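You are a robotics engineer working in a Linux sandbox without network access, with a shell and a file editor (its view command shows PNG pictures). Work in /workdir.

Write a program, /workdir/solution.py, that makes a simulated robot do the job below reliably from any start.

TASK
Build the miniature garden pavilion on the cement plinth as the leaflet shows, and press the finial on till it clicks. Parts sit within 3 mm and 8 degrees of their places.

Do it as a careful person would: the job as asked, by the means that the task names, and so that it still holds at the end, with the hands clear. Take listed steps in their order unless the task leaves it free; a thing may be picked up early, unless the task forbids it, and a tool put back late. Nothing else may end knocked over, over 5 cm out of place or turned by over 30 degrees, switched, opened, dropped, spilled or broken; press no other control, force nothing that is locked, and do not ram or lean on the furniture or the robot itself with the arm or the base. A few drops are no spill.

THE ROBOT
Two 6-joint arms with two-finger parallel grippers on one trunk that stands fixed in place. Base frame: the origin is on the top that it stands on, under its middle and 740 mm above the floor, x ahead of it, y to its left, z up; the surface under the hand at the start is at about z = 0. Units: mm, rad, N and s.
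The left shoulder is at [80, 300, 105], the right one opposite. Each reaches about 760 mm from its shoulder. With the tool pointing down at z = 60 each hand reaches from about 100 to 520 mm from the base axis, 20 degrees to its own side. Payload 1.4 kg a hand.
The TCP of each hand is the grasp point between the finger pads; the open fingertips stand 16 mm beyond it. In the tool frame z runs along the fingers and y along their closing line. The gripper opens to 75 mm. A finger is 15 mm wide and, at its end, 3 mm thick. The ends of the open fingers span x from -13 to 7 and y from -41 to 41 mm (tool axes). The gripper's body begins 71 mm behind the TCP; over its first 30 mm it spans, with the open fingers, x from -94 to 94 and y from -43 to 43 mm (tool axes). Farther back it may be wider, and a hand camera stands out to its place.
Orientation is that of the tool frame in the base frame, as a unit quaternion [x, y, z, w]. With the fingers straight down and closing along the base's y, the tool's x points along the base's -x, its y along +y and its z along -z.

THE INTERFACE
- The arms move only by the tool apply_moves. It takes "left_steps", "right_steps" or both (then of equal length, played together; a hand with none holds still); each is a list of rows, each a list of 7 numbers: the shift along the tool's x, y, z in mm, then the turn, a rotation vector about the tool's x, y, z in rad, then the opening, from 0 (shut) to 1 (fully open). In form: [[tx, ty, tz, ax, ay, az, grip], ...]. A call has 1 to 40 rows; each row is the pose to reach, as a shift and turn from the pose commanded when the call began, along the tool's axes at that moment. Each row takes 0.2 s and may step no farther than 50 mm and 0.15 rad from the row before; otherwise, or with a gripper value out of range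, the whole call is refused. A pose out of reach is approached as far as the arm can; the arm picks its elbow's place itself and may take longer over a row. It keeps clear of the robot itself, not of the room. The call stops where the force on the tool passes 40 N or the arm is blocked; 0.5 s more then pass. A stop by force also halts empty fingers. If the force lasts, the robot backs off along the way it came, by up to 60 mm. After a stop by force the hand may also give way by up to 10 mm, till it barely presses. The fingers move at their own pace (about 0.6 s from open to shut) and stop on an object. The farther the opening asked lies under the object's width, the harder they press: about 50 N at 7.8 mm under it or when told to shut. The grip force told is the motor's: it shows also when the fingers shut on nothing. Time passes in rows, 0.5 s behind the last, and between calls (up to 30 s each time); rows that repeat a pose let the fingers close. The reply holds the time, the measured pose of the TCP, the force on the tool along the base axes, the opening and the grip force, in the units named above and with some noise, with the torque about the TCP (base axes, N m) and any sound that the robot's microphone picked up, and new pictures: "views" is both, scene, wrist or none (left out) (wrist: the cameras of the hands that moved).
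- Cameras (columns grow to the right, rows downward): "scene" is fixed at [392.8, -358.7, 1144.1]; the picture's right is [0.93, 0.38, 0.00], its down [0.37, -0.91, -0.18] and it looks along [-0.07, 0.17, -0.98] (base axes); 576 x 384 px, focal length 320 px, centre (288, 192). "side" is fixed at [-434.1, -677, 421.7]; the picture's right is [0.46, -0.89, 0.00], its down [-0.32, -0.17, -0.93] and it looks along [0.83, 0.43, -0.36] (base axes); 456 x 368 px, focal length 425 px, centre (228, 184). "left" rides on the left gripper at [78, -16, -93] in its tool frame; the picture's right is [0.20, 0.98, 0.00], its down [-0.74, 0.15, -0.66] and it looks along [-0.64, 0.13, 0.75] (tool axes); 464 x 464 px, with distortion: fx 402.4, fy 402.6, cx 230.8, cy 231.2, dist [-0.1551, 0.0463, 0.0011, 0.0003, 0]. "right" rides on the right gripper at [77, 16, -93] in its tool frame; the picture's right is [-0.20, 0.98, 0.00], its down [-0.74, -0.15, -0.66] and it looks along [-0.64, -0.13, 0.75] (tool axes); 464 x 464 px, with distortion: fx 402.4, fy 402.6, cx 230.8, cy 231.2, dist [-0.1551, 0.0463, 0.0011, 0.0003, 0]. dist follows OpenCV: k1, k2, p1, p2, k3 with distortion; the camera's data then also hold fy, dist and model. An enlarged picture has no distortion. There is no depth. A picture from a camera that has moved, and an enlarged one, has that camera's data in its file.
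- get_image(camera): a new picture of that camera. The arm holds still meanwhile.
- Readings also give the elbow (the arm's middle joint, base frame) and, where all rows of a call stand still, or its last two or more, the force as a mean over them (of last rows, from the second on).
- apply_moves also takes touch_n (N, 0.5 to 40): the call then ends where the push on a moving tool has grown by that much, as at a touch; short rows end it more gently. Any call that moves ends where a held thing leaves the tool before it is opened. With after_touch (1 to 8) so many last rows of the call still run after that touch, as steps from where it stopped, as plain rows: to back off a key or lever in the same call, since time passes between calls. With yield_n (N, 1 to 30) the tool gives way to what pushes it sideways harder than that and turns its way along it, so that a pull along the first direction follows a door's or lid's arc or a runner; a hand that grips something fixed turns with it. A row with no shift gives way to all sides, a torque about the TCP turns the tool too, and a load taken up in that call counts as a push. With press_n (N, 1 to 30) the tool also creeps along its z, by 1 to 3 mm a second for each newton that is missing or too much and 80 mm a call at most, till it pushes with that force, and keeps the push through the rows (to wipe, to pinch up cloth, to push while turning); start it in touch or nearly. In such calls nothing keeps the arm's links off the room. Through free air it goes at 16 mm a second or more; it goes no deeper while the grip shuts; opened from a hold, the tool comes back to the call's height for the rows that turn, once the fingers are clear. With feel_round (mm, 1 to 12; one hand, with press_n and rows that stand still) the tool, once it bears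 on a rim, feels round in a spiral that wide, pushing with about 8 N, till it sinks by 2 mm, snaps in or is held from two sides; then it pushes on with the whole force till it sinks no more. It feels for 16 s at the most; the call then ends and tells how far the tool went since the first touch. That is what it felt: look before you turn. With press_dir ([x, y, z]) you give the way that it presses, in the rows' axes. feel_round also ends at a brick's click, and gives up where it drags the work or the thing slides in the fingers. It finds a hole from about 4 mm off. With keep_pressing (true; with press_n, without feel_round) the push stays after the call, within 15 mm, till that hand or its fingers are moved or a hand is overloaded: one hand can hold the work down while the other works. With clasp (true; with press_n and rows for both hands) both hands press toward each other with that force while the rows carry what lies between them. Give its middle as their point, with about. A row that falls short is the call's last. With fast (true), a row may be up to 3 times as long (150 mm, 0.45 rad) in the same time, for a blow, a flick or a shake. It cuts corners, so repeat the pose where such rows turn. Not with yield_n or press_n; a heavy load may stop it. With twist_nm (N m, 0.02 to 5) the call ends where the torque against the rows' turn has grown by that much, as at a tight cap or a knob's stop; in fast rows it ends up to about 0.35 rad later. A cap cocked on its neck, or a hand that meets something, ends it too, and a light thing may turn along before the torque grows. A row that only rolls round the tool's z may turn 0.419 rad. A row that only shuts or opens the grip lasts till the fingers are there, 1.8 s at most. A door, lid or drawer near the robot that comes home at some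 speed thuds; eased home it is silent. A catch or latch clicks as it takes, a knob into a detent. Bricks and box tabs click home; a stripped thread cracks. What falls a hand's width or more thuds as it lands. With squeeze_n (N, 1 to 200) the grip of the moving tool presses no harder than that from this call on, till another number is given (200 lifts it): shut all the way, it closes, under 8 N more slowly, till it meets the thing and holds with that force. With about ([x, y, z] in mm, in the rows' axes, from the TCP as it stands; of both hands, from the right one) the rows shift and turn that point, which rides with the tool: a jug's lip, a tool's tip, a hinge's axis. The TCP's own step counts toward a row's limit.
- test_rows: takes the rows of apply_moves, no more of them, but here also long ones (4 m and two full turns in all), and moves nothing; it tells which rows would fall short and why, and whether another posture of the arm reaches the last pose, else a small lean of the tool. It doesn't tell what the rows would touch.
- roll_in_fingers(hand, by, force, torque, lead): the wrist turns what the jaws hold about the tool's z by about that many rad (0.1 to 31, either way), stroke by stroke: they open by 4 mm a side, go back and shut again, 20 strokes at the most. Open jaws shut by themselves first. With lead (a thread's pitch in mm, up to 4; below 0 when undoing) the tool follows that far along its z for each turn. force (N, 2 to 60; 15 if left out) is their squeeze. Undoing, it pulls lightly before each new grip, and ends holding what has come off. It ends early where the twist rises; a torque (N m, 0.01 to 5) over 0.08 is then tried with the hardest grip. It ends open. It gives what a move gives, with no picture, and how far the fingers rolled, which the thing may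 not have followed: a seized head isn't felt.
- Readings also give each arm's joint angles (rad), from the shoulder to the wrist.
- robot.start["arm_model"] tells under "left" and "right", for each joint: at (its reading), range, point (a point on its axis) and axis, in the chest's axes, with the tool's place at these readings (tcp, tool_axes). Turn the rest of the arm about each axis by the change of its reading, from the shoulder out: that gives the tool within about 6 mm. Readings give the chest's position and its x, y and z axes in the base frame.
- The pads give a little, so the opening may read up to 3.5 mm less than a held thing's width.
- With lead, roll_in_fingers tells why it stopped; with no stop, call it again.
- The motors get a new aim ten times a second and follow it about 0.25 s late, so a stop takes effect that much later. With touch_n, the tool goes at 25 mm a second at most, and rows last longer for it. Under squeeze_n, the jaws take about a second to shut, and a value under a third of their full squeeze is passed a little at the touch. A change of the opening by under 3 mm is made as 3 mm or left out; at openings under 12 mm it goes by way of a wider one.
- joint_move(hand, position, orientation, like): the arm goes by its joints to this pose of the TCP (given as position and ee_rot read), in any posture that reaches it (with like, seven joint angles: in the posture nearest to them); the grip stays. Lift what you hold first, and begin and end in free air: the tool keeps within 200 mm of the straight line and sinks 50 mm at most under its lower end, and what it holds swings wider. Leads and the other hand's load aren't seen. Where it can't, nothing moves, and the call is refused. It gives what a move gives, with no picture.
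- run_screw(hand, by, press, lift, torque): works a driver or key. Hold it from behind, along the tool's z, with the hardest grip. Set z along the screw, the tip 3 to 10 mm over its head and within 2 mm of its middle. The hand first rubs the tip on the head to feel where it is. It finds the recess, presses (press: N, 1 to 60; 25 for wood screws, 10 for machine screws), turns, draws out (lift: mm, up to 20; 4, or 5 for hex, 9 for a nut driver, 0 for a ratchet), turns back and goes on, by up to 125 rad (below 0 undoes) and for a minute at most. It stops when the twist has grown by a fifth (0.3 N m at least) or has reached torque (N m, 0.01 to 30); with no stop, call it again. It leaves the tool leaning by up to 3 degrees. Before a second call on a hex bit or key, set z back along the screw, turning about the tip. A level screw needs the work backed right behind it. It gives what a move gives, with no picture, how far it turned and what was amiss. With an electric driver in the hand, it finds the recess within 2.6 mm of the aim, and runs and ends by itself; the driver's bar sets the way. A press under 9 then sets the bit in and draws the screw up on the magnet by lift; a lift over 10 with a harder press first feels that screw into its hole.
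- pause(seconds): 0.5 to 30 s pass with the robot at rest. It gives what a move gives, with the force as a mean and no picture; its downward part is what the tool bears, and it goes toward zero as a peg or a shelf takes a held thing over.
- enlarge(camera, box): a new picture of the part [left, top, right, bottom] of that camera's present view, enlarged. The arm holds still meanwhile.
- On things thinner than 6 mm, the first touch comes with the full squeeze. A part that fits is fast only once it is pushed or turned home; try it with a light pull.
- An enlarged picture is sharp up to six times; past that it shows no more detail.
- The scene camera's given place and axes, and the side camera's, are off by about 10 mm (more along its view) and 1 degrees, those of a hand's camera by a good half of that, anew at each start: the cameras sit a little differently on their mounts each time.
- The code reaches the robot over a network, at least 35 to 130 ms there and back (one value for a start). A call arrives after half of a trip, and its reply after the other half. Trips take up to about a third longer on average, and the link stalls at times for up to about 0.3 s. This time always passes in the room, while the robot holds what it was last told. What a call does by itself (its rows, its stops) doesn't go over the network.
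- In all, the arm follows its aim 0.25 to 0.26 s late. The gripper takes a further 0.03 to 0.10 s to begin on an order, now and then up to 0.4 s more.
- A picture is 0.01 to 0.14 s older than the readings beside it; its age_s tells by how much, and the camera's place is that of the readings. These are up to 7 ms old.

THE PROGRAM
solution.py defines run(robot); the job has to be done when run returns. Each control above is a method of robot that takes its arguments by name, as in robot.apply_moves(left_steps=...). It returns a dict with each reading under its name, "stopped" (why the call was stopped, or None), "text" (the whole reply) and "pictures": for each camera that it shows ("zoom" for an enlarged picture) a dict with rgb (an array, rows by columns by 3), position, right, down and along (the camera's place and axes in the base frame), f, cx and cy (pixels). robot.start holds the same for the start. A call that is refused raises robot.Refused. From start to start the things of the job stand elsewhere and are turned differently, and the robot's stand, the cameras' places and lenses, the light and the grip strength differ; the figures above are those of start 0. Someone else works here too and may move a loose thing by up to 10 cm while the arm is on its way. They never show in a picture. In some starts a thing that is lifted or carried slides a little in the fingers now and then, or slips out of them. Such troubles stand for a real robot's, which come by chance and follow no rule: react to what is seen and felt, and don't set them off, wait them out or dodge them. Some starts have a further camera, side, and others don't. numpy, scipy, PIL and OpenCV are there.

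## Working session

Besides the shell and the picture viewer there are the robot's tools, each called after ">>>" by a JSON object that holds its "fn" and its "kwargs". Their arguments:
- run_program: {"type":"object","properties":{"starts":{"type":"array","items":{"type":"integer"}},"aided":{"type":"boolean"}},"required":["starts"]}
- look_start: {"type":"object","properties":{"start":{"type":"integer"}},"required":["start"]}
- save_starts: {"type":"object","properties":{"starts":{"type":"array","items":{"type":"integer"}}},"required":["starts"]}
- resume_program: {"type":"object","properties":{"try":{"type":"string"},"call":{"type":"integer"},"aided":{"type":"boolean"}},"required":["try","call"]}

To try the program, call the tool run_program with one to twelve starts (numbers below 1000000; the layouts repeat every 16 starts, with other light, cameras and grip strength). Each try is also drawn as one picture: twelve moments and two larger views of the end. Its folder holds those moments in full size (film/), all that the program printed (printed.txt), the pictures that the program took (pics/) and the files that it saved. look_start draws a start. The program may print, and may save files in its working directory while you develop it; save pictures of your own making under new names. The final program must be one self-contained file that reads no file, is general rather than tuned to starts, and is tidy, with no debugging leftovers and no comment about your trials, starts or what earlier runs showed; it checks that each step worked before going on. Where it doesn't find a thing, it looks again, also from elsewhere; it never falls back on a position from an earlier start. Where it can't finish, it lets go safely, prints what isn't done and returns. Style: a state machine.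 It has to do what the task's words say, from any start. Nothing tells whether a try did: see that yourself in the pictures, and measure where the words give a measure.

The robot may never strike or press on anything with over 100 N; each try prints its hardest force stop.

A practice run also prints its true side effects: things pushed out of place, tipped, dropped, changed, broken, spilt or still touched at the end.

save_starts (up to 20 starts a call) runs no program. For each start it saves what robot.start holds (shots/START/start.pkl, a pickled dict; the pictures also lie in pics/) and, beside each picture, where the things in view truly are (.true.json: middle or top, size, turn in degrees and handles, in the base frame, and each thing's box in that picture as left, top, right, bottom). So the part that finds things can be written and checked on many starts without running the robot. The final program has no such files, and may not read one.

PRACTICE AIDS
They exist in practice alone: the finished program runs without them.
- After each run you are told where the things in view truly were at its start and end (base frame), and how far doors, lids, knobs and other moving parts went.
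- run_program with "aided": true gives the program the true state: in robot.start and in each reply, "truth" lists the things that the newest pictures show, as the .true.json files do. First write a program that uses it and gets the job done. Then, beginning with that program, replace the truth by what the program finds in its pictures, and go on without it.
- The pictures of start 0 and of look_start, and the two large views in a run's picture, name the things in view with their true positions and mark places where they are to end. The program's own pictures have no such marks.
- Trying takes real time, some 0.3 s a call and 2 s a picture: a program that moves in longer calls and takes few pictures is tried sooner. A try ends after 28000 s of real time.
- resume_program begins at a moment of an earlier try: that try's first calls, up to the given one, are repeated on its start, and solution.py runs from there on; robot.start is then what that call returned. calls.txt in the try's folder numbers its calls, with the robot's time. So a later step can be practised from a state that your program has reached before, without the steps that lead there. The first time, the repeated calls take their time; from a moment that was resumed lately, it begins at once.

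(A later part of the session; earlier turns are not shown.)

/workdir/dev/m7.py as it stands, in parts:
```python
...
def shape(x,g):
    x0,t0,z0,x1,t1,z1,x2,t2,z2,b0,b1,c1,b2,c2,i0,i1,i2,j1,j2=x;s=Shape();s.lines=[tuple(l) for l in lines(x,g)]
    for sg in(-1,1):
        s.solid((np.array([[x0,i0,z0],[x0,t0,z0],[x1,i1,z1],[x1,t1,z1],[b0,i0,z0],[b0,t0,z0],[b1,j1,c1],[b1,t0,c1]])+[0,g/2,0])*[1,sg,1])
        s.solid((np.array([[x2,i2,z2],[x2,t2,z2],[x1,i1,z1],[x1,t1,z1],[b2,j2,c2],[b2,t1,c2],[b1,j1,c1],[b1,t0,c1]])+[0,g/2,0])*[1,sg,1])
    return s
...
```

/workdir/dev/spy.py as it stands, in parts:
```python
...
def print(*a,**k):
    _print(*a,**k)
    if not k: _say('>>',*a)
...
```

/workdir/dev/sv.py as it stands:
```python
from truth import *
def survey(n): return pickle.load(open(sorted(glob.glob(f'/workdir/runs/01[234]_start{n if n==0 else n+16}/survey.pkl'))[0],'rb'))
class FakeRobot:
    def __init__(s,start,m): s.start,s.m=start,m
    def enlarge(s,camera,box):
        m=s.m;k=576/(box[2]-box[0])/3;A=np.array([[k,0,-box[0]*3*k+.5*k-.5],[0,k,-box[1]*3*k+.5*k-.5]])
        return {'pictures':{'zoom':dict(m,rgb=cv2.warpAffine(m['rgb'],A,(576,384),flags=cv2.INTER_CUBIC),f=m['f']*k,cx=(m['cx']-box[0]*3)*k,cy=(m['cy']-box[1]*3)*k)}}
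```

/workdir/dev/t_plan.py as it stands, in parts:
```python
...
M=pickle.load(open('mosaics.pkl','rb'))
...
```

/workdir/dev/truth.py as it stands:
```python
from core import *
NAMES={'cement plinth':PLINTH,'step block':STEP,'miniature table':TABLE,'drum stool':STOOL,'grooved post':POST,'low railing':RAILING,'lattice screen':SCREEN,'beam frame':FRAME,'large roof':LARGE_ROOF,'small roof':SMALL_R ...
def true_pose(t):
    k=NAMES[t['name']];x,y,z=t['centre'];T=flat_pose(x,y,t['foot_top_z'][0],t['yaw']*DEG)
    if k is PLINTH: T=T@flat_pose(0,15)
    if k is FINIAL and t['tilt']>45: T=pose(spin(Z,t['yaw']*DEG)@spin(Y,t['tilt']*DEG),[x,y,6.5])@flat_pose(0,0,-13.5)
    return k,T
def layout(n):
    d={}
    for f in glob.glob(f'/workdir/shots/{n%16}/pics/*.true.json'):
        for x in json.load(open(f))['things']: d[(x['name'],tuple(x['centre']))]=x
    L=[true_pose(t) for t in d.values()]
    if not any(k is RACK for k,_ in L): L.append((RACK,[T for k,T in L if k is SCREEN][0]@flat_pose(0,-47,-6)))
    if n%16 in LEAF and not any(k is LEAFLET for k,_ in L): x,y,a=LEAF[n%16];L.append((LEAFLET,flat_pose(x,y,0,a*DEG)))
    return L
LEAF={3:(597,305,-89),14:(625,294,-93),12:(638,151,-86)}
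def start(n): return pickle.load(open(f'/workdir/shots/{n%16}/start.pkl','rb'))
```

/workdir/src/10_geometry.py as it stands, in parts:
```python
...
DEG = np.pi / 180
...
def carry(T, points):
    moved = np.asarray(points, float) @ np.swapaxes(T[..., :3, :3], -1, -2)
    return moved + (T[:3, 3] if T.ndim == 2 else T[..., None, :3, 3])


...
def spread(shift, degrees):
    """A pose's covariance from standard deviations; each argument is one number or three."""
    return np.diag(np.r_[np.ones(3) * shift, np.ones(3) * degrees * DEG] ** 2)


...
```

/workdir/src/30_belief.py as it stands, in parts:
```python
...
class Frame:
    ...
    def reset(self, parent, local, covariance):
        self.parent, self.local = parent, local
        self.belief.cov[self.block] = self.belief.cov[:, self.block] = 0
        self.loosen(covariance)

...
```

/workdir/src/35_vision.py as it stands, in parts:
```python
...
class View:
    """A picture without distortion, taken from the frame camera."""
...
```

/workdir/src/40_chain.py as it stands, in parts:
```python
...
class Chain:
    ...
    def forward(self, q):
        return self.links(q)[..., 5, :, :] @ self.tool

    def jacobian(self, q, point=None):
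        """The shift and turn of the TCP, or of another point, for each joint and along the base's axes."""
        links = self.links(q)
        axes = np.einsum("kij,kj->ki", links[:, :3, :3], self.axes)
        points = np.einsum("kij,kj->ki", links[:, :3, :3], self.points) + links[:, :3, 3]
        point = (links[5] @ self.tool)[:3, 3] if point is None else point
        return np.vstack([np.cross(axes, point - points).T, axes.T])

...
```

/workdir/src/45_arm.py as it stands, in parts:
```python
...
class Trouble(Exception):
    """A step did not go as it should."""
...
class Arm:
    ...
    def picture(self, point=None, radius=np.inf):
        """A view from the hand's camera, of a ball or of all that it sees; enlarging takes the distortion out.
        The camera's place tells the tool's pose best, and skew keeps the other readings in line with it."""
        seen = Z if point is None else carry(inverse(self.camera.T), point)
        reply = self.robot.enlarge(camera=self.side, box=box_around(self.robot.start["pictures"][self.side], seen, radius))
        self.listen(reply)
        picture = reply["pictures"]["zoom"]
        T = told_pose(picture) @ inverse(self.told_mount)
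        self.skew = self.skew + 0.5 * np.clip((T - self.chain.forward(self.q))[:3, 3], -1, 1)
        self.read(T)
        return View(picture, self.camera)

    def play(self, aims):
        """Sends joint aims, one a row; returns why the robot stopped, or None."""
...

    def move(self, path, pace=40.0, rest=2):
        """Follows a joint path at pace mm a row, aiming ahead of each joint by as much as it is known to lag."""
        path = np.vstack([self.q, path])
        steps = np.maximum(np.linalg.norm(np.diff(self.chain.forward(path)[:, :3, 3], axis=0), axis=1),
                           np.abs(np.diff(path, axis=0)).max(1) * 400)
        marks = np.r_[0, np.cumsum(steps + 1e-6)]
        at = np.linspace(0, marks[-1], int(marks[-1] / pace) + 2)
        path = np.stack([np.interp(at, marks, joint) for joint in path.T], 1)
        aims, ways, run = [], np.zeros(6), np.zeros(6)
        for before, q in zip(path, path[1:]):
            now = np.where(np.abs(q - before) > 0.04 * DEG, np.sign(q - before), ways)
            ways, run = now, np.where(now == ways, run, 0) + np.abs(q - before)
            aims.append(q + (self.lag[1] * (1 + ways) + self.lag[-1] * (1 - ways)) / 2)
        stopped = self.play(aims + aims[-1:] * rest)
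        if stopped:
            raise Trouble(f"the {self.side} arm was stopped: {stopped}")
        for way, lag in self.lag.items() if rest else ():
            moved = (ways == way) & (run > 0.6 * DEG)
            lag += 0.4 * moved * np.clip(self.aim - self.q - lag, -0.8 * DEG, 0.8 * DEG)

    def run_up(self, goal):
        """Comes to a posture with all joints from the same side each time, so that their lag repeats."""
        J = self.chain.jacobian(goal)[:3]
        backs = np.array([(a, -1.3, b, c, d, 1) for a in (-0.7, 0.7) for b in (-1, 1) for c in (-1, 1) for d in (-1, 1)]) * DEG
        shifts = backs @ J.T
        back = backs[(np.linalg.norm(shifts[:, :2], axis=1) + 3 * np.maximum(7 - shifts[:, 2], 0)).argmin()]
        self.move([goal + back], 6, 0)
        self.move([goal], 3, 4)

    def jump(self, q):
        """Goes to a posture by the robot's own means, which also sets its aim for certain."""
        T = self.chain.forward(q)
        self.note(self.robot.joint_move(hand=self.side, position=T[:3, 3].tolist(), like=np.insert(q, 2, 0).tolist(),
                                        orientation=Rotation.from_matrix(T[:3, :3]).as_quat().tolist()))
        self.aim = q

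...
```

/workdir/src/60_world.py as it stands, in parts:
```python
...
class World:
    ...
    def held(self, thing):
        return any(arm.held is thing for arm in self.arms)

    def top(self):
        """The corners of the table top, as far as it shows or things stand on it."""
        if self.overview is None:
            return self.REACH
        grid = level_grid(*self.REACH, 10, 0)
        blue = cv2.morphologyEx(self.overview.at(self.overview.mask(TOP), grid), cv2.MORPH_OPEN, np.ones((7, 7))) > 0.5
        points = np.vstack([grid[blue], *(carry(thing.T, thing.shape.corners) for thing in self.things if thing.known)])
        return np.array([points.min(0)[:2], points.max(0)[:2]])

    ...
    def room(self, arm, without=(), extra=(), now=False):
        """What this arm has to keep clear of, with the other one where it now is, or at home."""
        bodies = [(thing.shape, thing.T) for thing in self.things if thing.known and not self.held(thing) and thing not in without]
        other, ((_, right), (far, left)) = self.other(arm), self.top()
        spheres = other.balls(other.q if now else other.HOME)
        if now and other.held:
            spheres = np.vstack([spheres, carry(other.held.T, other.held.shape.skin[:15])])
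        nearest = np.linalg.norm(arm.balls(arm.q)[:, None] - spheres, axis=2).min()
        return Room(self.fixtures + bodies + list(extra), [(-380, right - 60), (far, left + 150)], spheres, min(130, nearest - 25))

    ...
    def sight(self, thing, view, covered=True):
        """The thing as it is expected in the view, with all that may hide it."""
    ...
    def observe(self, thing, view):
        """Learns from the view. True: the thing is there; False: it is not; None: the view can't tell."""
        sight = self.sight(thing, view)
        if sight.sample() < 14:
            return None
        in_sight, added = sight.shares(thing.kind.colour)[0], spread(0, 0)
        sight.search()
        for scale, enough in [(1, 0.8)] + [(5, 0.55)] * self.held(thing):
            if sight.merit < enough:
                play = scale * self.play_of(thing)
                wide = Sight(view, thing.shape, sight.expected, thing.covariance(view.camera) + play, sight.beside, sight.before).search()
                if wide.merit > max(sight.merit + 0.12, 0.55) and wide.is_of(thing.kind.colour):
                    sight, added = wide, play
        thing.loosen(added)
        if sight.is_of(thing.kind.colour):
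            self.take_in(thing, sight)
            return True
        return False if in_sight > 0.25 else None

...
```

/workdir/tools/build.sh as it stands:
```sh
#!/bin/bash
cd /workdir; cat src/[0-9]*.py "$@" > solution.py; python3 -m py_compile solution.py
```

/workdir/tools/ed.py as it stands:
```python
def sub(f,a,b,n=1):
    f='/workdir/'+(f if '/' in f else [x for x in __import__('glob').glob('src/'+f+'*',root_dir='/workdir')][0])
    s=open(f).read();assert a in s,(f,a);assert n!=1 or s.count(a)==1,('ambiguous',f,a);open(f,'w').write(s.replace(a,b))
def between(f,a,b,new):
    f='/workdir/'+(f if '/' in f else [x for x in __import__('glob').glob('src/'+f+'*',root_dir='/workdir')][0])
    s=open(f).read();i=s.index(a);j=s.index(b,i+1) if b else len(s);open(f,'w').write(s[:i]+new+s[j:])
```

```bash
cd /workdir; head -c 29000 src/80_job*
```

```text
# ----------------------------------------------------------------------------
# The job, as a state machine: each state is a method that returns the next one.
# ----------------------------------------------------------------------------

class Lost(Trouble):
    """A thing is not where it was believed to be."""


class Job:
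    MOST_TRIES = 14
    HOVER, PLUNGE = 3.0, 5.0
    DEPTH_STEPS = 0, -2, 4, -5.5, 7
    DIP = np.eye(6)[SHOULDER]

    def __init__(self, robot):
        self.robot, self.world = robot, World(robot)
        self.place = self.errand = self.watcher = self.origin = self.stand = None
        self.calibrated, self.shunned, self.tries, self.plinth_set = [], [], 0, False

    def run(self):
        state = self.fold_arms
        while state:
            try:
                state = state()
            except (Trouble, self.robot.Refused) as trouble:
                print(f"{state.__name__}: {trouble}")
                self.tries += 1
                state = self.recover if self.tries < self.MOST_TRIES + 6 else self.report

    # -- moves and looks that the states share --------------------------------

    def load(self, arm):
        """Points on what an arm holds, in its tool's frame."""
        return arm.held and carry(arm.held.local, np.vstack([arm.held.shape.corners[::3], arm.held.shape.skin[::4]]))

    def go(self, arm, goal):
        """Takes an arm, with what it holds, through free air to a posture."""
        path = route(arm, self.world.room(arm, now=True), goal, self.load(arm)) if np.isfinite(goal).all() else None
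        if path is None:
            raise Trouble(f"there is no free way for the {arm.side} arm")
        arm.move(path)
        arm.anchor()

    def send_home(self, arm):
        if np.abs(arm.q - arm.HOME).max() > 4 * DEG:
            self.go(arm, arm.HOME)

    def make_way_for(self, arm):
        self.watcher = None
        self.send_home(self.world.other(arm))

    def fold_away(self):
        """Sends both arms home, the one that only watched first."""
        for arm in sorted(self.world.arms, key=lambda arm: arm is not self.watcher):
            self.send_home(arm)
        self.watcher = None

    def rise(self, arm, straight):
        path = rising(arm, arm.tool.T, straight)
        path = path[np.isfinite(path).all(1)]
        arm.move(path if len(path) else [arm.q - np.eye(6)[SHOULDER] * 8 * DEG], 9, 0)

    def look(self, arm, *things, **ball):
        """Takes a picture and checks these things in it, after what they stand in. Returns what it says of the last."""
        world = self.world
        self.view = arm.picture(**ball)
        supports = [support for support in (world.rack, world.plinth) if any(thing.parent is support for thing in things)]
        self.seen = {thing: world.observe(thing, self.view) for thing in dict.fromkeys(supports + list(things))}
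        return self.seen[things[-1]]

    def open_places(self):
        filled = [part.place for part in self.world.parts]
        return next((left for step in LEAFLET_STEPS if (left := [place for place in step if place not in filled])), [])

    # -- finding things ---------------------------------------------------------

    def fold_arms(self):
        for arm in self.world.arms:
            arm.move([arm.q - np.eye(6)[SHOULDER] * 50 * DEG, arm.HOME])
            arm.jump(arm.HOME)
        self.world.overview = View(self.robot.get_image(camera="scene")["pictures"]["scene"], self.world.scene)
        return self.survey

    def survey(self):
        """Looks over the table with the scene camera, with the arms out of its way in one posture after another."""
        world, self.errand = self.world, None
        grid = level_grid(*(world.top() + [[100, 30], [-50, -30]]), 25, 20).reshape(-1, 3)
        unseen = np.ones(len(grid))
        self.fold_away()
        for _ in range(4):
            hidden = np.zeros(len(grid), bool)
            for arm in world.arms:
                hidden |= self.stand_aside(arm, grid, unseen)
            unseen *= np.where(hidden, 1, 0.05)
            world.overview = world.scene_view()
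            world.review(world.overview)
            if world.find_missing(world.overview):
                return self.choose
        return self.sweep

    def stand_aside(self, arm, grid, weights):
        """Moves an arm to where it hides least of the weighted grid from the scene camera; returns what it hides."""
        postures = arm.HOME + np.random.default_rng(0).uniform([-90, -15, -50, -20, 0, 0], [90, 50, 25, 110, 0, 0], (400, 6)) * DEG
        balls = arm.balls(postures)
        fit = (balls[:, 7:, 2] > 250).all(1) & (balls[:, 15:, 2] > 370).all(1) & (balls[..., 1] * -arm.camera_side > 130).all(1)
        fit &= np.isfinite(arm.chain.strain(postures)) & (self.world.room(arm, now=True).cost(arm, postures, FULL_GAP, self.load(arm)) == 0)
        options = [(Balls(each, 60).hides(grid, self.world.scene.T[:3, 3]), q) for each, q in zip(balls[fit], postures[fit])]
        hidden, q = min(options, key=lambda option: option[0] @ weights, default=(weights < 0, arm.HOME))
        self.go(arm, q)
        return hidden

    def sweep(self):
        """Looks over the table with the hands' cameras for what the scene camera did not show."""
        world = self.world
        for point in level_grid(*(world.top() + [[200, 130], [0, 0]]), 210, 0).reshape(-1, 3):
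            arm = min(world.arms, key=lambda arm: length(point - arm.chain.base))
            self.make_way_for(arm)
            for q in viewpoints(arm, world.room(arm), point, 380, 450, 1):
                self.go(arm, q)
                if world.find_missing(arm.picture()):
                    return self.choose
        print("Not found:", ", ".join(thing.kind.name for thing in world.things if not thing.known))
        self.tries += 3
        return self.choose

    def calibrate(self):
        """Learns how the errand's arm stands off its readings, by looking at large things from several sides."""
        arm, world = self.errand.arm, self.world
        self.make_way_for(arm)
        marks = sorted((thing for thing in world.things[1:5] if thing.known), key=lambda thing: length(thing.middle - arm.chain.base))
        for mark, count, opening in (marks[0], 4, FULL_GAP), (marks[1], 3, 40):
            arm.grip(opening)
            for q in viewpoints(arm, world.room(arm), mark.middle, 250, 350, count):
                self.go(arm, q)
                view = arm.picture()
                world.observe_fingers(arm, view)
                for thing in [mark] + [other for other in marks if other is not mark]:
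                    world.observe(thing, view)
        if np.sqrt(np.trace(arm.tool.covariance(marks[0])[:3, :3])) > 4:
            raise Lost(f"the {arm.side} camera does not find the {marks[0].kind.name}")
        self.calibrated.append(arm)
        return self.choose

    # -- setting the plinth ---------------------------------------------------------

    def judge_plinth(self):
        """Plans the next pull, as long as the plinth stands where a panel could not be put in."""
        world, here = self.world, self.world.plinth.T @ PLINTH_MIDDLE
        if self.tries < self.MOST_TRIES - 5 and panel_costs(world, [here])[0] > (14 if self.origin is None else 10.5):
            if self.origin is None:
                self.origin, self.stand = here, better_stand(world)
            self.errand = plan_pull(world, self.origin, self.stand)
        if self.errand is None:
            self.plinth_set, self.tries = True, 0
            return self.choose
        return self.hook if self.errand.arm in self.calibrated else self.calibrate

    def hook(self):
        """Brings the shut fingers over a socket of the plinth."""
        arm, plinth, pick = self.errand.arm, self.errand.part, self.errand.pick
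        self.make_way_for(arm)
        arm.grip(0)
        self.go(arm, rising(arm, plinth.T @ pick, 4)[-1])
        if self.look(arm, plinth) is False:
            raise Lost("the plinth is not where it was")
        arm.move(rising(arm, plinth.T @ pick, 4)[::-1], 8, 3)
        self.line_up()
        return self.pull

    def pull(self):
        """Dips the fingertips into the socket and draws the plinth along."""
        arm, plinth, way = self.errand.arm, self.errand.part, self.errand.way
        arm.move(arm.solve(shifted(plinth.T @ self.errand.pick, -Z * np.array([[4], [7], [10]]))), 3, 3)
        start, far = arm.tool.T, length(way) + PULL_PLAY
        for along in np.minimum(np.arange(6, far + 24, 6), far):
            if arm.strive(arm.solve(shifted(start, unit(way) * along))):
                break
        arm.relax()
        middle = dragged(plinth.T @ PLINTH_MIDDLE, self.errand.socket, way)[-1]
        self.world.lay(plinth, middle @ inverse(PLINTH_MIDDLE), 3 + length(way) / 5, 2 + length(way) / 10)
        self.rise(arm, 12)
        if not self.look(arm, plinth):
            raise Lost("the plinth is not where it was drawn to")
        return self.choose

    # -- taking a part ----------------------------------------------------------------

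    def choose(self):
        """Plans the next errand."""
        world, places = self.world, self.open_places()
        self.errand, self.tries = None, self.tries + 1
        if not places or self.tries > self.MOST_TRIES:
            return self.put_away
        parts = [part for part in world.parts if part.kind in [place.kind for place in places] and part.known and not part.place]
        if not (parts and world.plinth.known and world.loaded):
            return self.survey
        if places[0].kind is POST and not self.plinth_set:
            return self.judge_plinth
        if self.place not in places:
            self.place, self.shunned = hardest_first(world, places), []
        parts = [part for part in parts if part.kind is self.place.kind]
        parts = [part for part in parts if world.held(part)] or [part for part in parts if part.parent is world.plinth] or parts
        if not parts:
            return self.survey
        if self.place.kind is FINIAL and world.sits(parts[0], self.place):
            self.errand = plan_press(world, self.place, parts[0], self.shunned)
        else:
            self.errand = plan(world, self.place, parts, self.shunned)
        if self.errand is None:
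            raise Trouble(f"neither hand can bring the {self.place.kind.name} to its place")
        if self.errand.arm.held:
            return self.bring if self.errand.place else self.set_down
        return self.pick if self.errand.arm in self.calibrated else self.calibrate

    def pick(self):
        """Brings the open hand over the part and makes sure that it is still there."""
        errand, world = self.errand, self.world
        arm, part = errand.arm, errand.part
        self.make_way_for(arm)
        arm.grip(min(errand.grasp.width + PICK_PLAY, FULL_GAP))
        planned = part.T
        self.go(arm, rising(arm, planned @ errand.pick, part.sunk + 4)[-1])
        seen = self.look(arm, part)
        if part.parent is None and (not seen or part.kind in (STEP, FINIAL)):
            seen = world.find(part, self.view, [min(part.kind.rests, key=lambda rest: abs(lean_of(rest) - lean_of(planned)))])
        if not seen:
            if self.seen.get(part.parent) is not False:
                world.lose(part)
            raise Lost(f"the {part.kind.name} is not where it was")
        found = nearest_equal(part.kind, part.T, planned)
        errand.pick = inverse(part.T) @ found @ errand.pick
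        moved = gap(planned @ errand.grasp.T, found @ errand.grasp.T)
        return self.choose if length(moved[:3]) > 12 or length(moved[3:]) > 12 * DEG else self.reach

    def pad_offset(self):
        """How far the pads stand from where they are to pinch the part."""
        errand = self.errand
        return gap(errand.part.T @ errand.pick @ pose(p=PAD), errand.arm.tool.T @ pose(p=PAD))

    def line_up(self):
        """Looks and corrects till the fingers stand where they are to."""
        arm, part = self.errand.arm, self.errand.part
        for attempt in range(8):
            if self.look(arm, part) is False:
                raise Lost(f"the {part.kind.name} is not at the fingers")
            if (np.abs(self.pad_offset()) < np.r_[1.2, 1.4, 1.2, np.ones(3) * DEG] * (1 + attempt / 6)).all():
                return
            arm.run_up(arm.solve(part.T @ self.errand.pick))
        raise Trouble(f"the fingers do not come to the {part.kind.name}")

    def reach(self):
        """Lowers the open fingers around the part."""
        arm, part, pick = self.errand.arm, self.errand.part, self.errand.pick
        arm.move(rising(arm, part.T @ pick, part.sunk + 4)[:-4:-1], 10)
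        if self.look(arm, part) is False:
            raise Lost(f"the {part.kind.name} is not under the fingers")
        arm.move(rising(arm, shifted(part.T @ pick, Z), part.sunk + 4)[-4::-1], 7, 4)
        self.line_up()
        return self.grasp

    def grasp(self):
        """Shuts the fingers, and lifts the part if they have met it."""
        arm, part, grasp = self.errand.arm, self.errand.part, self.errand.grasp
        arm.relax()
        arm.grip(0)
        if not grasp.width - 3.5 < arm.gap < grasp.width + 2:
            raise Trouble(f"the fingers shut to {arm.gap:.1f} mm on the {part.kind.name}")
        if part.parent is not None:
            part.parent.loosen(on_top(part.parent.T, 1.5, 1, 0.01))
        local = inverse(nudge(grasp.T @ pose(p=PAD), self.pad_offset() * [1, 0, 1, 0, 1, 0]) @ pose(p=-PAD))
        part.reset(arm.tool, local, about_pads(local, spread((1.0, 0.25, 0.8), (0.5, 0.8, 0.5))))
        arm.held, part.fallen = part, ()
        if grasp in BULB_GRASPS:
            return self.press
        self.rise(arm, part.sunk + 4)
        self.check_hold()
        return self.bring if self.errand.place else self.set_down

    def check_hold(self, *others):
        """Makes sure that the hand still holds its part, and sees how it sits in the fingers and against the others."""
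        arm, part = self.errand.arm, self.errand.part
        if arm.gap < self.errand.grasp.width / 2:
            raise Lost(f"the {part.kind.name} is no longer in the fingers")
        self.look(arm, *others, part)

    def let_go(self, straight):
        arm = self.errand.arm
        arm.relax()
        arm.held.hang_on(None)
        arm.held = None
        arm.grip(min(self.errand.grasp.width + PUT_PLAY, FULL_GAP))
        self.rise(arm, straight)

    def set_down(self):
        """Sets the part on the table top, to be taken anew."""
        arm, part, target = self.errand.arm, self.errand.part, self.errand.put
        self.go(arm, rising(arm, target @ inverse(part.local), 4)[-1])
        self.check_hold()
        path = rising(arm, target @ inverse(part.local), 4)
        arm.move(np.vstack([path[::-1], arm.solve(shifted(target, -2.5 * Z) @ inverse(part.local))]), 6, 4)
        self.let_go(4)
        self.world.lay(part, part.T, 3, 6)
        self.look(arm, part)
        return self.choose

    # -- putting a part in ----------------------------------------------------------

    def over_rim(self, height):
        """The part's pose at this height over where it first meets its seat."""
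        errand = self.errand
        seat = nearest_equal(errand.part.kind, self.world.seat(errand.place), errand.put)
        return shifted(seat, Z * (errand.place.depth + height))

    def height(self):
        return self.errand.part.T[2, 3] - self.over_rim(0)[2, 3]

    def lever(self):
        """How far the part sinks for each radian of the shoulder."""
        return length((self.errand.part.T[:3, 3] - self.errand.arm.chain.base)[:2]) - 20

    def seat_things(self):
        """The plinth, the parts that make the errand's seat, and its part."""
        world, errand = self.world, self.errand
        return [world.plinth, *(part for part in world.parts if part.place and part.kind is errand.place.on), errand.part]

    def watch(self):
        """Looks at the part and its seat with the other hand's camera; returns what it says of the part."""
        place = self.errand.place
        rim = carry(self.world.seat(place), Z * place.depth / 2)
        return self.watcher and self.look(self.watcher, *self.seat_things(), point=rim, radius=place.kind.shape.radius + 55)

    def look_at_seat(self):
        self.watch()
        self.check_hold(*self.seat_things()[:-1])

    def bring(self):
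        """Carries the part to just over its seat."""
        arm, part = self.errand.arm, self.errand.part
        self.make_way_for(arm)
        self.go(arm, rising(arm, self.over_rim(5) @ inverse(part.local), 5)[-1])
        self.look_at_seat()
        if self.seen[self.world.plinth] is False and not any(self.seen[thing] for thing in self.seen if thing is not part):
            raise Lost("the plinth is not where it was")
        arm.move(rising(arm, self.over_rim(5) @ inverse(part.local), 5)[:-4:-1], 10)
        self.look_at_seat()
        return self.post_watcher

    def post_watcher(self):
        """Brings the other hand's camera to where it sees the part and its seat from the side."""
        world, arm = self.world, self.errand.arm
        idle, posture = world.other(arm), world.side_view(arm, self.seat_things())
        if posture is not None and route(idle, world.room(idle, now=True), posture) is not None:
            self.go(idle, posture)
            if self.look(idle, world.plinth, point=world.plinth.middle, radius=210):
                self.watcher = idle
                self.look_at_seat()
        return self.hover

    def hover(self):
        """Lines the part up so that a dip of the shoulder alone lands it in its seat."""
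        arm, part = self.errand.arm, self.errand.part
        foot = part.shape.corners[part.shape.corners[:, 2] < 3]
        for attempt in range(10):
            arm.run_up(arm.solve(self.over_rim(0) @ inverse(part.local)) - self.DIP * self.HOVER / self.lever())
            self.look_at_seat()
            landing = arm.tool_at(arm.q + self.DIP * self.height() / self.lever()) @ part.local
            self.miss = np.linalg.norm((carry(landing, foot) - carry(self.over_rim(0), foot))[:, :2], axis=1).max()
            if self.miss < 0.7 + 0.12 * attempt:
                break
        return self.dip

    def dip(self):
        """Lowers the part by the shoulder, and leans on it lightly if it stays on the rim."""
        arm, part, world = self.errand.arm, self.errand.part, self.world
        arm.play(np.linspace(arm.aim, arm.aim + self.DIP * (self.height() + self.PLUNGE) / self.lever(), 7)[1:])
        for _ in range(3):
            if self.height() > -3.5:
                arm.play([arm.aim + arm.lean(part.middle, -2.5 * Z)] * 3)
        self.look_at_seat()
        return self.sink if self.height() < -2.5 else self.withdraw

    def withdraw(self):
        """Lifts the part off its seat for another attempt, in which it is taken to lie nearer to the camera or farther."""
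        errand, arm, part = self.errand, self.errand.arm, self.errand.part
        if self.world.clicked:
            return self.release
        arm.relax()
        column = shifted(part.T, Z * np.linspace(0, 9 - self.height(), 8)[1:, None])
        arm.move(arm.solve(column @ inverse(part.local)), 4)
        arm.anchor()
        if errand.attempts == len(self.DEPTH_STEPS):
            raise Trouble(f"the {part.kind.name} does not go into its place")
        ray = np.r_[unit(part.shape.middle - carry(inverse(part.T), arm.camera.T[:3, 3])), 0, 0, 0]
        part.change(ray * self.DEPTH_STEPS[errand.attempts])
        part.loosen(4 * np.outer(ray, ray))
        errand.attempts += 1
        self.look_at_seat()
        return self.hover

    def sink(self):
        """Lowers the part, which its seat now guides."""
        arm, part = self.errand.arm, self.errand.part
        depth = self.errand.place.depth - self.errand.drop
        for beyond in 2, 6:
            heights = np.linspace(self.height(), -depth - beyond, int(abs(self.height() + depth) / 8) + 3)[1:]
            arm.move(arm.solve(np.array([self.over_rim(height) for height in heights]) @ inverse(part.local)), 3, 3)
            self.look_at_seat()
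            if self.height() < 2 - depth:
                break
        if self.height() > -0.6 * depth:
            return self.withdraw
        return self.press if part.kind is FINIAL and 0 <= self.errand.grasp.tilt <= 70 else self.release

    def press(self):
        """Presses the finial down ever harder, without letting it stray, till it clicks."""
        arm, point = self.errand.arm, self.errand.part.middle
        arm.relax()
        start, aim = arm.q, arm.aim
        J = arm.chain.jacobian(start + arm.joints.offsets, point)
        for force in np.arange(2, 50, 2):
            if self.world.clicked or length(arm.reply[arm.side + "_contact_force"]) > 32:
                break
            if arm.play(np.linspace(arm.aim, aim + arm.lean(point, -force * Z), 4)[1:]):
                break
            aim = aim - 0.6 * np.linalg.solve(J, J @ (arm.q - start) * [1, 1, 0, 1, 1, 1])
        return self.release

    def release(self):
        world, part, place = self.world, self.errand.part, self.errand.place
        seat = self.over_rim(-place.depth)
        self.let_go(place.depth + 5 - self.errand.drop)
        part.reset(world.plinth, inverse(world.plinth.T) @ seat, spread((0.7, 0.7, 1), 1.2))
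        part.sunk = place.depth
        world.plinth.loosen(on_top(world.plinth.T, 0.7, 0.4, 0.01))
        return self.check

    def check(self):
        """Sees whether the part that was just let go sits in its place."""
        world, arm, part, place = self.world, self.errand.arm, self.errand.part, self.errand.place
        seen, postures = bool(self.watch()), viewpoints(arm, world.room(arm, now=True), part.middle, 220, 320, 3)
        seen |= bool(self.look(arm, *self.seat_things()))
        while postures and not (seen and world.sits(part, place)):
            self.go(arm, postures.pop())
            seen |= bool(self.look(arm, *self.seat_things()))
        if not (seen or world.clicked):
            print(f"The {part.kind.name} is not to be seen in its place.")
            world.let_fall(part, place)
            return self.trace
        if world.clicked or world.sits(part, place) and part.kind is not FINIAL:
            part.reset(world.plinth, nearest_equal(part.kind, part.local, place.T), part.covariance(world.plinth))
            part.place, self.tries = place, 0
            print(f"The {part.kind.name} is in its place.")
        else:
            self.shunned.append((arm, self.errand.grasp))
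        return self.choose

    # -- when things go wrong, and the end -------------------------------------------

    def recover(self):
        """Lifts the hand clear, with its part if it still holds it, so that the work can be planned anew."""
        world, errand, dropped = self.world, self.errand, False
        if errand:
            arm, part = errand.arm, errand.part
            if arm.held and (world.clicked or errand.grasp in BULB_GRASPS):
                return self.release
            arm.relax()
            if arm.held:
                arm.grip(0)
                dropped = arm.gap < errand.grasp.width / 2
            elif errand.grasp and arm.gap < errand.grasp.width + PUT_PLAY:
                arm.grip(min(errand.grasp.width + PUT_PLAY, FULL_GAP))
            if dropped:
                arm.held = None
                world.let_fall(part, errand.place)
            elif errand.grasp:
                self.shunned.append((arm, errand.grasp))
            column = arm.solve(shifted(arm.tool.T, Z * np.arange(0, 130, 5)[:, None]))
            column = column[np.isfinite(column).all(1)]
            self.rise(arm, 5 * np.isinf(world.room(arm).cost(arm, column, arm.opening, self.load(arm))).sum() + 1)
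            arm.anchor()
        return self.put_away if self.tries >= self.MOST_TRIES else self.trace if dropped else self.survey

    def trace(self):
        """Looks from several sides for a part that has left the fingers, around where it fell."""
        world, arm, part, place = self.world, self.errand.arm, self.errand.part, self.errand.place
        self.make_way_for(arm)
        arm.grip(FULL_GAP)
        for q in viewpoints(arm, world.room(arm), part.middle, 260, 360, 4):
            self.go(arm, q)
            self.look(arm, world.plinth, world.rack)
            if not part.known or world.observe(part, self.view) is False:
                world.find(part, self.view, part.kind.rests)
        return self.survey if not part.known else self.check if place and world.sits(part, place) else self.choose

    def put_away(self):
        """Sets down what a hand still holds, and folds the arms away."""
        world = self.world
        for arm in world.arms:
            if arm.held:
                self.errand = cheapest(stopovers(world, arm.held, {each: pick_costs(world, each, arm.held) for each in world.arms}, {}))
                if self.errand:
                    return self.set_down
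        self.fold_away()
        return self.report

    def report(self):
        filled = [part.place for part in self.world.parts]
        missing = [place.kind.name for step in LEAFLET_STEPS for place in step if place not in filled]
        print("Not put in place: " + ", ".join(missing) if missing else "The pavilion is built, and the finial has clicked on.")


def run(robot):
    Job(robot).run()
```

```bash
cd /workdir; tail -c +29001 src/80_job*; cat dev/spy.py; cat tools/log.sh
```

```text
# ---- development only: logs, overlays, checkpoints ----
import re,pickle,time,traceback,os,glob
_LOG=open('dev.txt','w');_N=[0];_T0=time.time();_SEEN=[];_U=[0];_C=[0];_LAST=[None];_SIGHTS=[]
def _say(*a): __import__("builtins").print(f'{time.time()-_T0:4.0f}',*a,file=_LOG,flush=True)
def _r(v,n=1): return ' '.join(f'{x:.{n}f}' for x in np.ravel(v)).join('()')
def _g(d): return _r(np.r_[d[:3],d[3:]/DEG])
def _wrap(cls,name,after=None,before=None):
    if not hasattr(cls,name): return
    f=getattr(cls,name)
    def g(s,*a,**k):
        c=before(s,*a,**k) if before else None
        r=f(s,*a,**k)
        if after: after(s,r,c,*a,**k)
        return r
    g.__name__=name;setattr(cls,name,g)
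def _flush():
    if not _SEEN: return
    v=_SEEN[0][0].view;k=1.5 if v.size[0]<500 else 1;im=cv2.resize(v.rgb[:,:,::-1].copy(),None,fx=k,fy=k,interpolation=cv2.INTER_CUBIC)
    for s,col in _SEEN:
        s=Sight(s.view,s.shape,s.T,s.covariance,s.beside,s.before)
        if s.sample(3/k):
            p=np.clip(np.round((s.pixels()+.5)*k-.5),0,np.array(im.shape[1::-1])-1).astype(int);im[p[:,1],p[:,0]]=col
    cv2.imwrite(f'v{v.n:03d}.jpg',im,[1,88]);_SEEN.clear()
def _mark(s,col):
    if _SEEN and _SEEN[0][0].view is not s.view: _flush()
    _SEEN.append((s,col))
def _vinit(s,r,c,*a):
    _N[0]+=1;s.n=_N[0]
    if _KEEP and s.size[0]<600: cv2.imwrite(f'r{s.n:03d}.jpg',s.rgb[:,:,::-1],[1,97,cv2.IMWRITE_JPEG_SAMPLING_FACTOR,cv2.IMWRITE_JPEG_SAMPLING_FACTOR_444])
_KEEP=True
_wrap(View,'__init__',_vinit)
def _pic(a,v,c,*x,**k):
    d=gap(a.chain.forward(c),a.chain.forward(a.q))
    if length(d[:3])>.8: _say('     picture moved',_g(d))
    v.arm=dict(side=a.side,q=a.q,aim=a.aim,held=a.held and a.held.kind.name,mount=a.told_mount,F=a.reply[a.side+'_contact_force'],gap=a.gap)
_wrap(Arm,'picture',_pic,lambda a,*x,**k:a.q)
def _srch(s,r,c,*a): _LAST[0]=s
_wrap(Sight,'search',_srch)
def _note(name,s,ok): _SIGHTS.append(dict(name=name,ok=ok,n=s.view.n,f=s.view.f,centre=s.view.centre,T=s.T,expected=s.expected,cov=s.covariance,beside=list(s.beside),before=list(s.before),merit=s.merit,camera=s.view.camera.T,info=s.information,pull=s.pull,arm=getattr(s.view,'arm',None)))
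def _took(w,r,c,f,s):
    name=getattr(getattr(f,'kind',0),'name','fingers');_note(name,s,True)
    _mark(s,(0,255,0));_say(f'    v{s.view.n}',name,f'm{s.merit:.2f} n{len(s.points)} s{s.strain:.0f}',_g(gap(s.expected,s.T)))
_wrap(World,'take_in',_took)
def _obs(w,r,c,t,v,*a):
    if r is not True and _LAST[0] is not c: s=_LAST[0];_note(t.kind.name,s,False);_mark(s,(255,0,255));_say(f'    v{v.n}',t.kind.name,r,f'm{s.merit:.2f} n{len(s.points)}',_r(s.shares(t.kind.colour),2))
_wrap(World,'observe',_obs,lambda w,t,v,*a:_LAST[0])
_wrap(World,'find',lambda w,r,c,t,v,*a:_say('   find',t.kind.name,r,_r(t.middle) if r else '',f'yaw {yaw_of(t.T)/DEG:.0f} lean {lean_of(t.T)/DEG:.0f}' if r else ''))
def _registry():
    R={}
    for n,k in globals().items():
        if isinstance(k,Kind):
            R[n]=k;R[n+'.shape']=k.shape
            for i,g in enumerate(grasps_of(k)): R[f'{n}.g{i}']=g
        elif isinstance(k,Colour): R[n]=k
    for i,g in enumerate(BULB_GRASPS): R[f'bulb{i}']=g
    for i,p in enumerate(p for s in LEAFLET_STEPS for p in s): R[f'place{i}']=p
    return R
_REG=_registry();_IDS={id(v):k for k,v in _REG.items()}
class _P(pickle.Pickler):
    def persistent_id(s,o):
        if isinstance(o,_Robot): return 'robot'
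        if isinstance(o,View): return 'none'
        if isinstance(o,type) and o.__module__==Job.__module__: return 'class:'+o.__name__
        return _IDS.get(id(o))
    def reducer_override(s,o):
        if not isinstance(o,type) and type(o).__module__==Job.__module__ and hasattr(o,'__dict__') and not callable(o):
            import copyreg
            return copyreg._reconstructor,(type(o),object,None),{k:({a:b for a,b in v.items() if a!='pictures'} if k=='reply' else v) for k,v in o.__dict__.items()}
        return NotImplemented
class _Un(pickle.Unpickler):
    def persistent_load(s,p): return s.robot if p=='robot' else None if p=='none' else globals()[p[6:]] if p.startswith('class:') else _REG.get(p)
def _state(n):
    def f(s,*a):
        _say(f'[{n}] t={max(x.reply["t"] for x in s.world.arms):.0f} call={_C[0]}')
        if n in _STATES:
            with open(f'ck{_C[0]:04d}_{n}.pkl','wb') as o: _P(o).dump((s,_N[0],s.robot.first,s.world.top()))
    return f
_STATES='trace fold_arms survey sweep calibrate choose pick bring set_down check press recover put_away report hook pull judge_plinth'.split()
for _n in _STATES: _wrap(Job,_n,None,_state(_n))
def _chosen(s,r,c):
    e=s.errand
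    if e and r.__name__ in('pick','bring','set_down'): _say('  errand',e.part.kind.name,e.arm.side,'tilt',e.grasp.tilt,'hold',_r(carry(e.grasp.T,PAD)),'cost',round(e.cost,1),'drop',e.drop,'place',_r(e.place.T[:3,3]) if e.place else None)
_wrap(Job,'choose',_chosen)
def _jp(s,r,c):
    e=s.errand
    if s.origin is not None: _say('  plinth',_g(gap(s.origin,s.world.plinth.T@PLINTH_MIDDLE)),'goal',s.stand is not None and _g(gap(s.origin,s.stand)),e and (e.arm.side,_r(e.socket),_r(e.way@s.origin[:3,:3]),round(lean_of(e.pick)/DEG)))
_wrap(Job,'judge_plinth',_jp)
_wrap(Job,'post_watcher',lambda s,r,c:_say('  watcher',s.watcher and _r(s.watcher.camera.T[:3,3]-s.errand.part.middle,0),'own',_r(s.errand.arm.camera.T[:3,3]-s.errand.part.middle,0)))
_wrap(Arm,'lean',lambda a,r,c,p,f:_say('     lean',_r(f),'lag',_r((a.aim-a.q)/DEG),'tool',_r(a.tool.T[:3,3]),_F(a)))
_wrap(Arm,'strive',lambda a,r,c,g:_say('     strive',_r(a.tool_at(g)[:3,3]-a.tool.T[:3,3]),_F(a)))
_print=print
def print(*a,**k):
    _print(*a,**k)
    if not k: _say('>>',*a)
_wrap(Job,'calibrate',lambda s,r,c:_say('  offsets',_r(s.errand.arm.joints.terms/DEG,2),'stand',_g(gap(np.eye(4),s.errand.arm.stand.local)),'hand',_g(gap(np.eye(4),s.errand.arm.hand.local)),'mount',_g(gap(s.errand.arm.told_mount,s.errand.arm.camera.local))))
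def _F(arm): return 'F'+_r(arm.reply[arm.side+'_contact_force'])
def _where(n): return lambda s,r,c:_say(f'  {n} ->{r.__name__} call={_C[0]}',_g(gap(s.over_rim(0),s.errand.part.T)),_F(s.errand.arm),f'runups {_U[0]-c} miss {s.miss:.1f}' if n=='hover' else '')
for _n in 'hover dip seek sink'.split(): _wrap(Job,_n,_where(_n),lambda s:_U[0])
def _ru(a,r,c,goal,*x): _U[0]+=1;_say('     runup',_r((a.q-goal)/DEG,2),_r(a.tool.T[:3,3]-a.tool_at(goal)[:3,3]))
_wrap(Arm,'run_up',_ru)
_wrap(Job,'reach',lambda s,r,c:_say('  around',_g(s.pad_offset()),'runups',_U[0]-c),lambda s:_U[0])
_wrap(Job,'check',lambda s,r,c:_say('  checked',_g(gap(s.errand.place.T,s.errand.part.local)),'at',_r(s.errand.part.middle)))
_wrap(Arm,'grip',lambda a,r,c,o,*x:_say('  grip',o,a.gap))
class _Robot:
    def __init__(s,r): s.r=r;s.start=r.start;s.first=r.start;s.Refused=r.Refused
    def __getattr__(s,n):
        f=getattr(s.r,n)
        def g(**k):
            r=f(**k);_C[0]+=1
            extra={a:b for a,b in r.items() if a not in s.start and a not in('truth','taken','stopped','stops so far') and not a.endswith(('mean force',)) and not any(w in a for w in('joints allow','of its own','stopped in'))}
            if re.search('sound|click|thud|hear',r.get('text','')): _say('  SOUND',[l for l in r['text'].split('\n') if re.search('sound|click|thud|hear',l)])
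            if r.get('stopped') or extra: _say('  !!',n,r.get('stopped'),extra)
            return r
        return g
def _dump():
    for s in _SIGHTS:
        for k in 'beside','before': s[k]=[(_IDS.get(id(a)) or (a.solids if isinstance(a,Shape) else (a.centres,a.radius)),T,h) for a,T,h in s[k]]
    pickle.dump(_SIGHTS,open('sights.pkl','wb'))
def _resumed(robot):
    """The job of the checkpoint named in /workdir/resume.txt, and the state to go on with."""
    name=open('/workdir/resume.txt').read().strip();u=_Un(open(name,'rb'));u.robot=robot
    job,_N[0],robot.first,top=u.load();robot.start=robot.first;_C[0]=int(name.split('ck')[-1][:4]);state=name.split('ck')[-1][5:-4]
    job.world.top=lambda:top;_IDS[id(job.world.top)]='none'
    new=Job(robot)
    for a,b in [(job,new),(job.world,new.world),*zip(job.world.arms,new.world.arms)]:
        for k,v in b.__dict__.items(): a.__dict__.setdefault(k,v)
    return job,state
def run(robot):
    spy=_Robot(robot)
    if robot.start['t']>0:
        job,state=_resumed(spy)
        job.fold_arms=(lambda:_probe(job)) if '_probe' in globals() else getattr(job,state);_IDS[id(job.fold_arms)]='none'
    else: job=Job(spy);pickle.dump({k:v for k,v in robot.start.items() if k!='pictures'},open('start.pkl','wb'))
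    try: job.run()
    except Exception: _say(traceback.format_exc());raise
    finally: _flush();_dump();_say('END',_C[0],'calls',job.tries,'tries')
#!/bin/bash
# brief log of a run: tools/log.sh RUN [from-pattern]
f=$(ls -d /workdir/runs/$1* | tail -1); grep -vE "^ *[0-9]+     v[0-9]+ .* m[0-9.]+ n[0-9]+ s|runup \(|picture moved|None .{1,2}hardest press of base[^,]*$|None \{.stops so far.: [0-9]+\}|\[(bring|pick|check|choose)\]|  grip [1-9]" $f/dev.txt | sed -n "/${2:-offsets}/,\$p" | sed "s|  *| |g" | cut -c1-${3:-170}
```

```bash
cd /workdir; cp -r src old/src_028; PYTHONPATH=tools python3 - <<'E'
from ed import *
between('45','    def run_up(self, goal):','    def jump(','''    def run_up(self, goal):
        """Comes to a posture with all joints from the same side each time, so that their lag repeats and is learnt."""
        J = self.chain.jacobian(goal)[:3]
        backs = np.array([(a, -1.3, b, c, d, 1) for a in (-0.7, 0.7) for b in (-1, 1) for c in (-1, 1) for d in (-1, 1)]) * DEG
        shifts = backs @ J.T
        back = backs[(np.linalg.norm(shifts[:, :2], axis=1) + 3 * np.maximum(7 - shifts[:, 2], 0)).argmin()]
        self.move([goal + back], 6, 0)
        aim = goal + np.where(back < 0, self.lag[1], self.lag[-1])
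        self.play_through(aim + back * np.array([[0.75], [0.5], [0.25], [0], [0], [0], [0], [0]]))
        for lag in self.lag.values():
            lag += 0.4 * np.clip(goal - self.q, -0.8 * DEG, 0.8 * DEG)

''')
sub('45','''        stopped = self.play(aims + aims[-1:] * rest)
        if stopped:
            raise Trouble(f"the {self.side} arm was stopped: {stopped}")
''','''        self.play_through(aims + aims[-1:] * rest)
''')
sub('45','''    def move(self, path, pace=40.0, rest=2):''','''    def play_through(self, aims):
        stopped = self.play(aims)
        if stopped:
            raise Trouble(f"the {self.side} arm was stopped: {stopped}")

    def move(self, path, pace=40.0, rest=2):''')
sub('45','self.skew = self.skew + 0.5 * np.clip((T - self.chain.forward(self.q))[:3, 3], -1, 1)','self.skew = self.skew + 0.7 * np.clip((T - self.chain.forward(self.q))[:3, 3], -3, 3)')
E
ls shots | head -50; ls runs | tail -8; cat dev/ck.py; cat dev/t_plan.py; cat dev/core.py; nproc; free -g
```

```text
0
1
10
11
12
13
14
15
2
3
4
5
6
7
8
9
025_start34
025_start41
025_start42
026_start34
026_start42
027_start34
028_start13
028_start42
from core import *
import os,types,re
def load(path):
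    """offline: the job of a checkpoint"""
    src=open('/workdir/dev/spy.py').read().replace("open('dev.txt','w')","sys.stdout")
    import core
    g=vars(core)
    if '_Un' not in g: exec(src,g);g['_KEEP']=False
    path=glob.glob('/workdir/runs/'+path+'*')[0]
    robot=types.SimpleNamespace(Refused=KeyError)
    u=g['_Un'](open(path,'rb'));u.robot=robot
    job,n,first,top=u.load();robot.start=robot.first=first;job.world.top=lambda:top
    return job
from sv import *
M=pickle.load(open('mosaics.pkl','rb'))
LEAF.update({0:(569,193,-107),1:(645,275,-91),2:(647,157,-89),4:(605,158,-89),5:(639,263,-91),6:(626,226,-88),7:(644,223,-90),8:(648,144,-91),9:(625,101,-91),10:(657,532,-89),11:(630,136,-90),13:(663,256,-88),15:(630,140,-89)})
def world(n):
    s=survey(n);w=World(FakeRobot(s['start'],M[n][0]));w.scene.reset(None,M[n][1],spread(1,.1));w.overview=View(M[n][0],w.scene)
    top=w.top();top[1,0]=745;w.top=lambda:top
    for a in w.arms: a.read(a.chain.forward(a.HOME))
    for k,T in layout(n):
        t=next(t for t in w.things if t.kind is k and not t.known);w.lay(t,T,1,1)
        if k in(POST,SCREEN,RAILING): t.reset(None,T,spread(1,1))
    for t in w.parts:
        if t.kind in(POST,SCREEN,RAILING): t.hang_on(w.rack);t.sunk=12
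    return w
if __name__=='__main__':
  for n in map(int,sys.argv[1:]):
    t0=time.time();w=world(n);out=[]
    for step in LEAFLET_STEPS:
        todo=list(step)
        while todo:
            pl=hardest_first(w,todo);todo.remove(pl);parts=[p for p in w.parts if p.kind is pl.kind and p.known and not p.place]
            if not parts: continue
            txt=pl.kind.name.split()[-1][:4]
            for k in range(3):
                e=plan(w,pl,parts,[])
                if e is None: txt+=':***';part=parts[0];break
                txt+=f':{e.arm.side[0]}{e.grasp.tilt}/{e.cost:.0f}'+(f'd{e.drop}' if e.drop else '');part=e.part
                if e.place: break
                w.lay(part,e.put,1,1)
            part.reset(w.plinth,pl.T,spread(1,1));part.place=pl;out.append(txt)
    print(n,' '.join(out),f'{time.time()-t0:.0f}s',flush=True)
import glob,sys,pickle,json,time
sys.path.insert(0,'/workdir/tools')
from mont import mont
for _f in sorted(glob.glob('/workdir/src/[0-9]*.py')):
    exec(compile(open(_f).read(),_f,'exec'))
def draw(sights,scale=1,view=None,crop=None,colour=(0,255,0)):
    v=view or sights[0].view
    im=cv2.resize(v.rgb[:,:,::-1].copy(),None,fx=scale,fy=scale,interpolation=cv2.INTER_AREA if scale<1 else cv2.INTER_CUBIC);P=[]
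    for s in sights:
        s=Sight(s.view,s.shape,s.T,s.covariance,s.beside,s.before);s.sample(3/scale)
        for p in ((s.pixels()+.5)*scale-.5): im[int(np.clip(round(p[1]),0,im.shape[0]-1)),int(np.clip(round(p[0]),0,im.shape[1]-1))]=colour;P.append(p)
    if crop is not None and P:
        P=np.array(P);c=(P.min(0)+P.max(0))/2;h=np.ptp(P,axis=0).max()/2+crop;im=cv2.getRectSubPix(im,(int(2*h),int(2*h)),tuple(map(float,c)))
    return im
2
               total        used        free      shared  buff/cache   available
Mem:               3           0           3           0           0           3
Swap:              0           0           0
```

```bash
cd /workdir/dev; cat > t_edge.py <<'E'
from t_plan import *
for n in range(16):
    s=survey(n);w=World(FakeRobot(s['start'],M[n][0]));w.scene.reset(None,M[n][1],spread(1,.1));w.overview=View(M[n][0],w.scene)
    top=w.top()
    lay=layout(n)
    ys=sorted((carry(T,k.shape.corners)[:,1].min(),k.name) for k,T in lay)
    print(n,top.ravel(),[(round(a),b) for a,b in ys[:2]])
E
python3 t_edge.py; cat sv.py | head -40
```

```text
0 [ -50. -840.  740.  430.] [(-656, 'step block'), (-597, 'drum stool')]
1 [ -50. -640.  740.  630.] [(-408, 'small roof'), (-396, 'step block')]
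2 [ -50. -840.  740.  430.] [(-635, 'drum stool'), (-569, 'finial')]
3 [-100. -580.  690.  680.] [(-462, 'small roof'), (-279, 'large roof')]
4 [-100. -790.  690.  480.] [(-590, 'small roof'), (-466, 'step block')]
5 [ -50. -730.  740.  530.] [(-537, 'small roof'), (-433, 'drum stool')]
6 [ -40. -670.  740.  530.] [(-568, 'drum stool'), (-485, 'small roof')]
7 [ -40. -710.  740.  530.] [(-580, 'small roof'), (-473, 'drum stool')]
8 [ -50. -840.  740.  430.] [(-609, 'small roof'), (-559, 'drum stool')]
9 [ -50. -830.  740.  430.] [(-586, 'small roof'), (-570, 'large roof')]
10 [ -50. -440.  740.  830.] [(-146, 'drum stool'), (-138, 'large roof')]
11 [ -50. -840.  740.  430.] [(-642, 'finial'), (-623, 'large roof')]
12 [ -50. -840.  740.  430.] [(-627, 'drum stool'), (-530, 'small roof')]
13 [ -50. -730.  650.  530.] [(-514, 'small roof'), (-465, 'drum stool')]
14 [ -50. -740.  740.  530.] [(-523, 'large roof'), (-519, 'finial')]
15 [ -50. -840.  740.  430.] [(-673, 'small roof'), (-480, 'miniature table')]
from truth import *
def survey(n): return pickle.load(open(sorted(glob.glob(f'/workdir/runs/01[234]_start{n if n==0 else n+16}/survey.pkl'))[0],'rb'))
class FakeRobot:
    def __init__(s,start,m): s.start,s.m=start,m
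    def enlarge(s,camera,box):
        m=s.m;k=576/(box[2]-box[0])/3;A=np.array([[k,0,-box[0]*3*k+.5*k-.5],[0,k,-box[1]*3*k+.5*k-.5]])
        return {'pictures':{'zoom':dict(m,rgb=cv2.warpAffine(m['rgb'],A,(576,384),flags=cv2.INTER_CUBIC),f=m['f']*k,cx=(m['cx']-box[0]*3)*k,cy=(m['cy']-box[1]*3)*k)}}
```

```bash
cd /workdir; PYTHONPATH=tools python3 - <<'E'
from ed import *
sub('60','''        points = np.vstack([grid[blue], *(carry(thing.T, thing.shape.corners) for thing in self.things if thing.known)])
''','''        corners = [carry(thing.T, thing.shape.corners) for thing in self.things if thing.known]
        points = np.vstack([grid[blue], *corners, *(each - 100 * Y for each in corners)])
''')
sub('60','''        """What this arm has to keep clear of, with the other one where it now is, or at home."""''','''        """What this arm has to keep clear of, with the other one where it now is, or at home. Walls bound the top ahead and to the right."""''')
sub('60','[(-380, right - 60), (far, left + 150)]','[(-380, right + 30), (far, left + 150)]')
sub('60','''        for scale, enough in [(1, 0.8)] + [(5, 0.55)] * self.held(thing):
''','''        own = thing.parent is view.camera.parent or not self.held(thing)
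        for scale, enough in [(1, 0.8)] + [(5, 0.55)] * self.held(thing):
''')
sub('60','wide.merit > max(sight.merit + 0.12, 0.55) and','wide.merit > max(sight.merit + 0.12, 0.55 if own else 0.7) and')
E
tools/build.sh dev/spy.py; cd dev; timeout 500 python3 t_plan.py 10 3
```

```text
10 bloc:l20/10 stoo:l20/6 stoo:l20/6d4 tabl:l20/6 post:l30/8 post:l30/8 post:l30/9 post:*** scre:l40/7 rail:*** rail:*** fram:l20/8 roof:l40/7 roof:l40/10 fini:l90/9 16s
3 bloc:r30/12:l20/7 tabl:r30/6 stoo:l40/6d4 stoo:r40/7d4 post:l30/8 post:l20/9 post:l10/12 post:l10/13 scre:l40/8 rail:l30/8d15 rail:l20/8 fram:l20/8 roof:r40/8 roof:r50/8 fini:r60/10 15s
```

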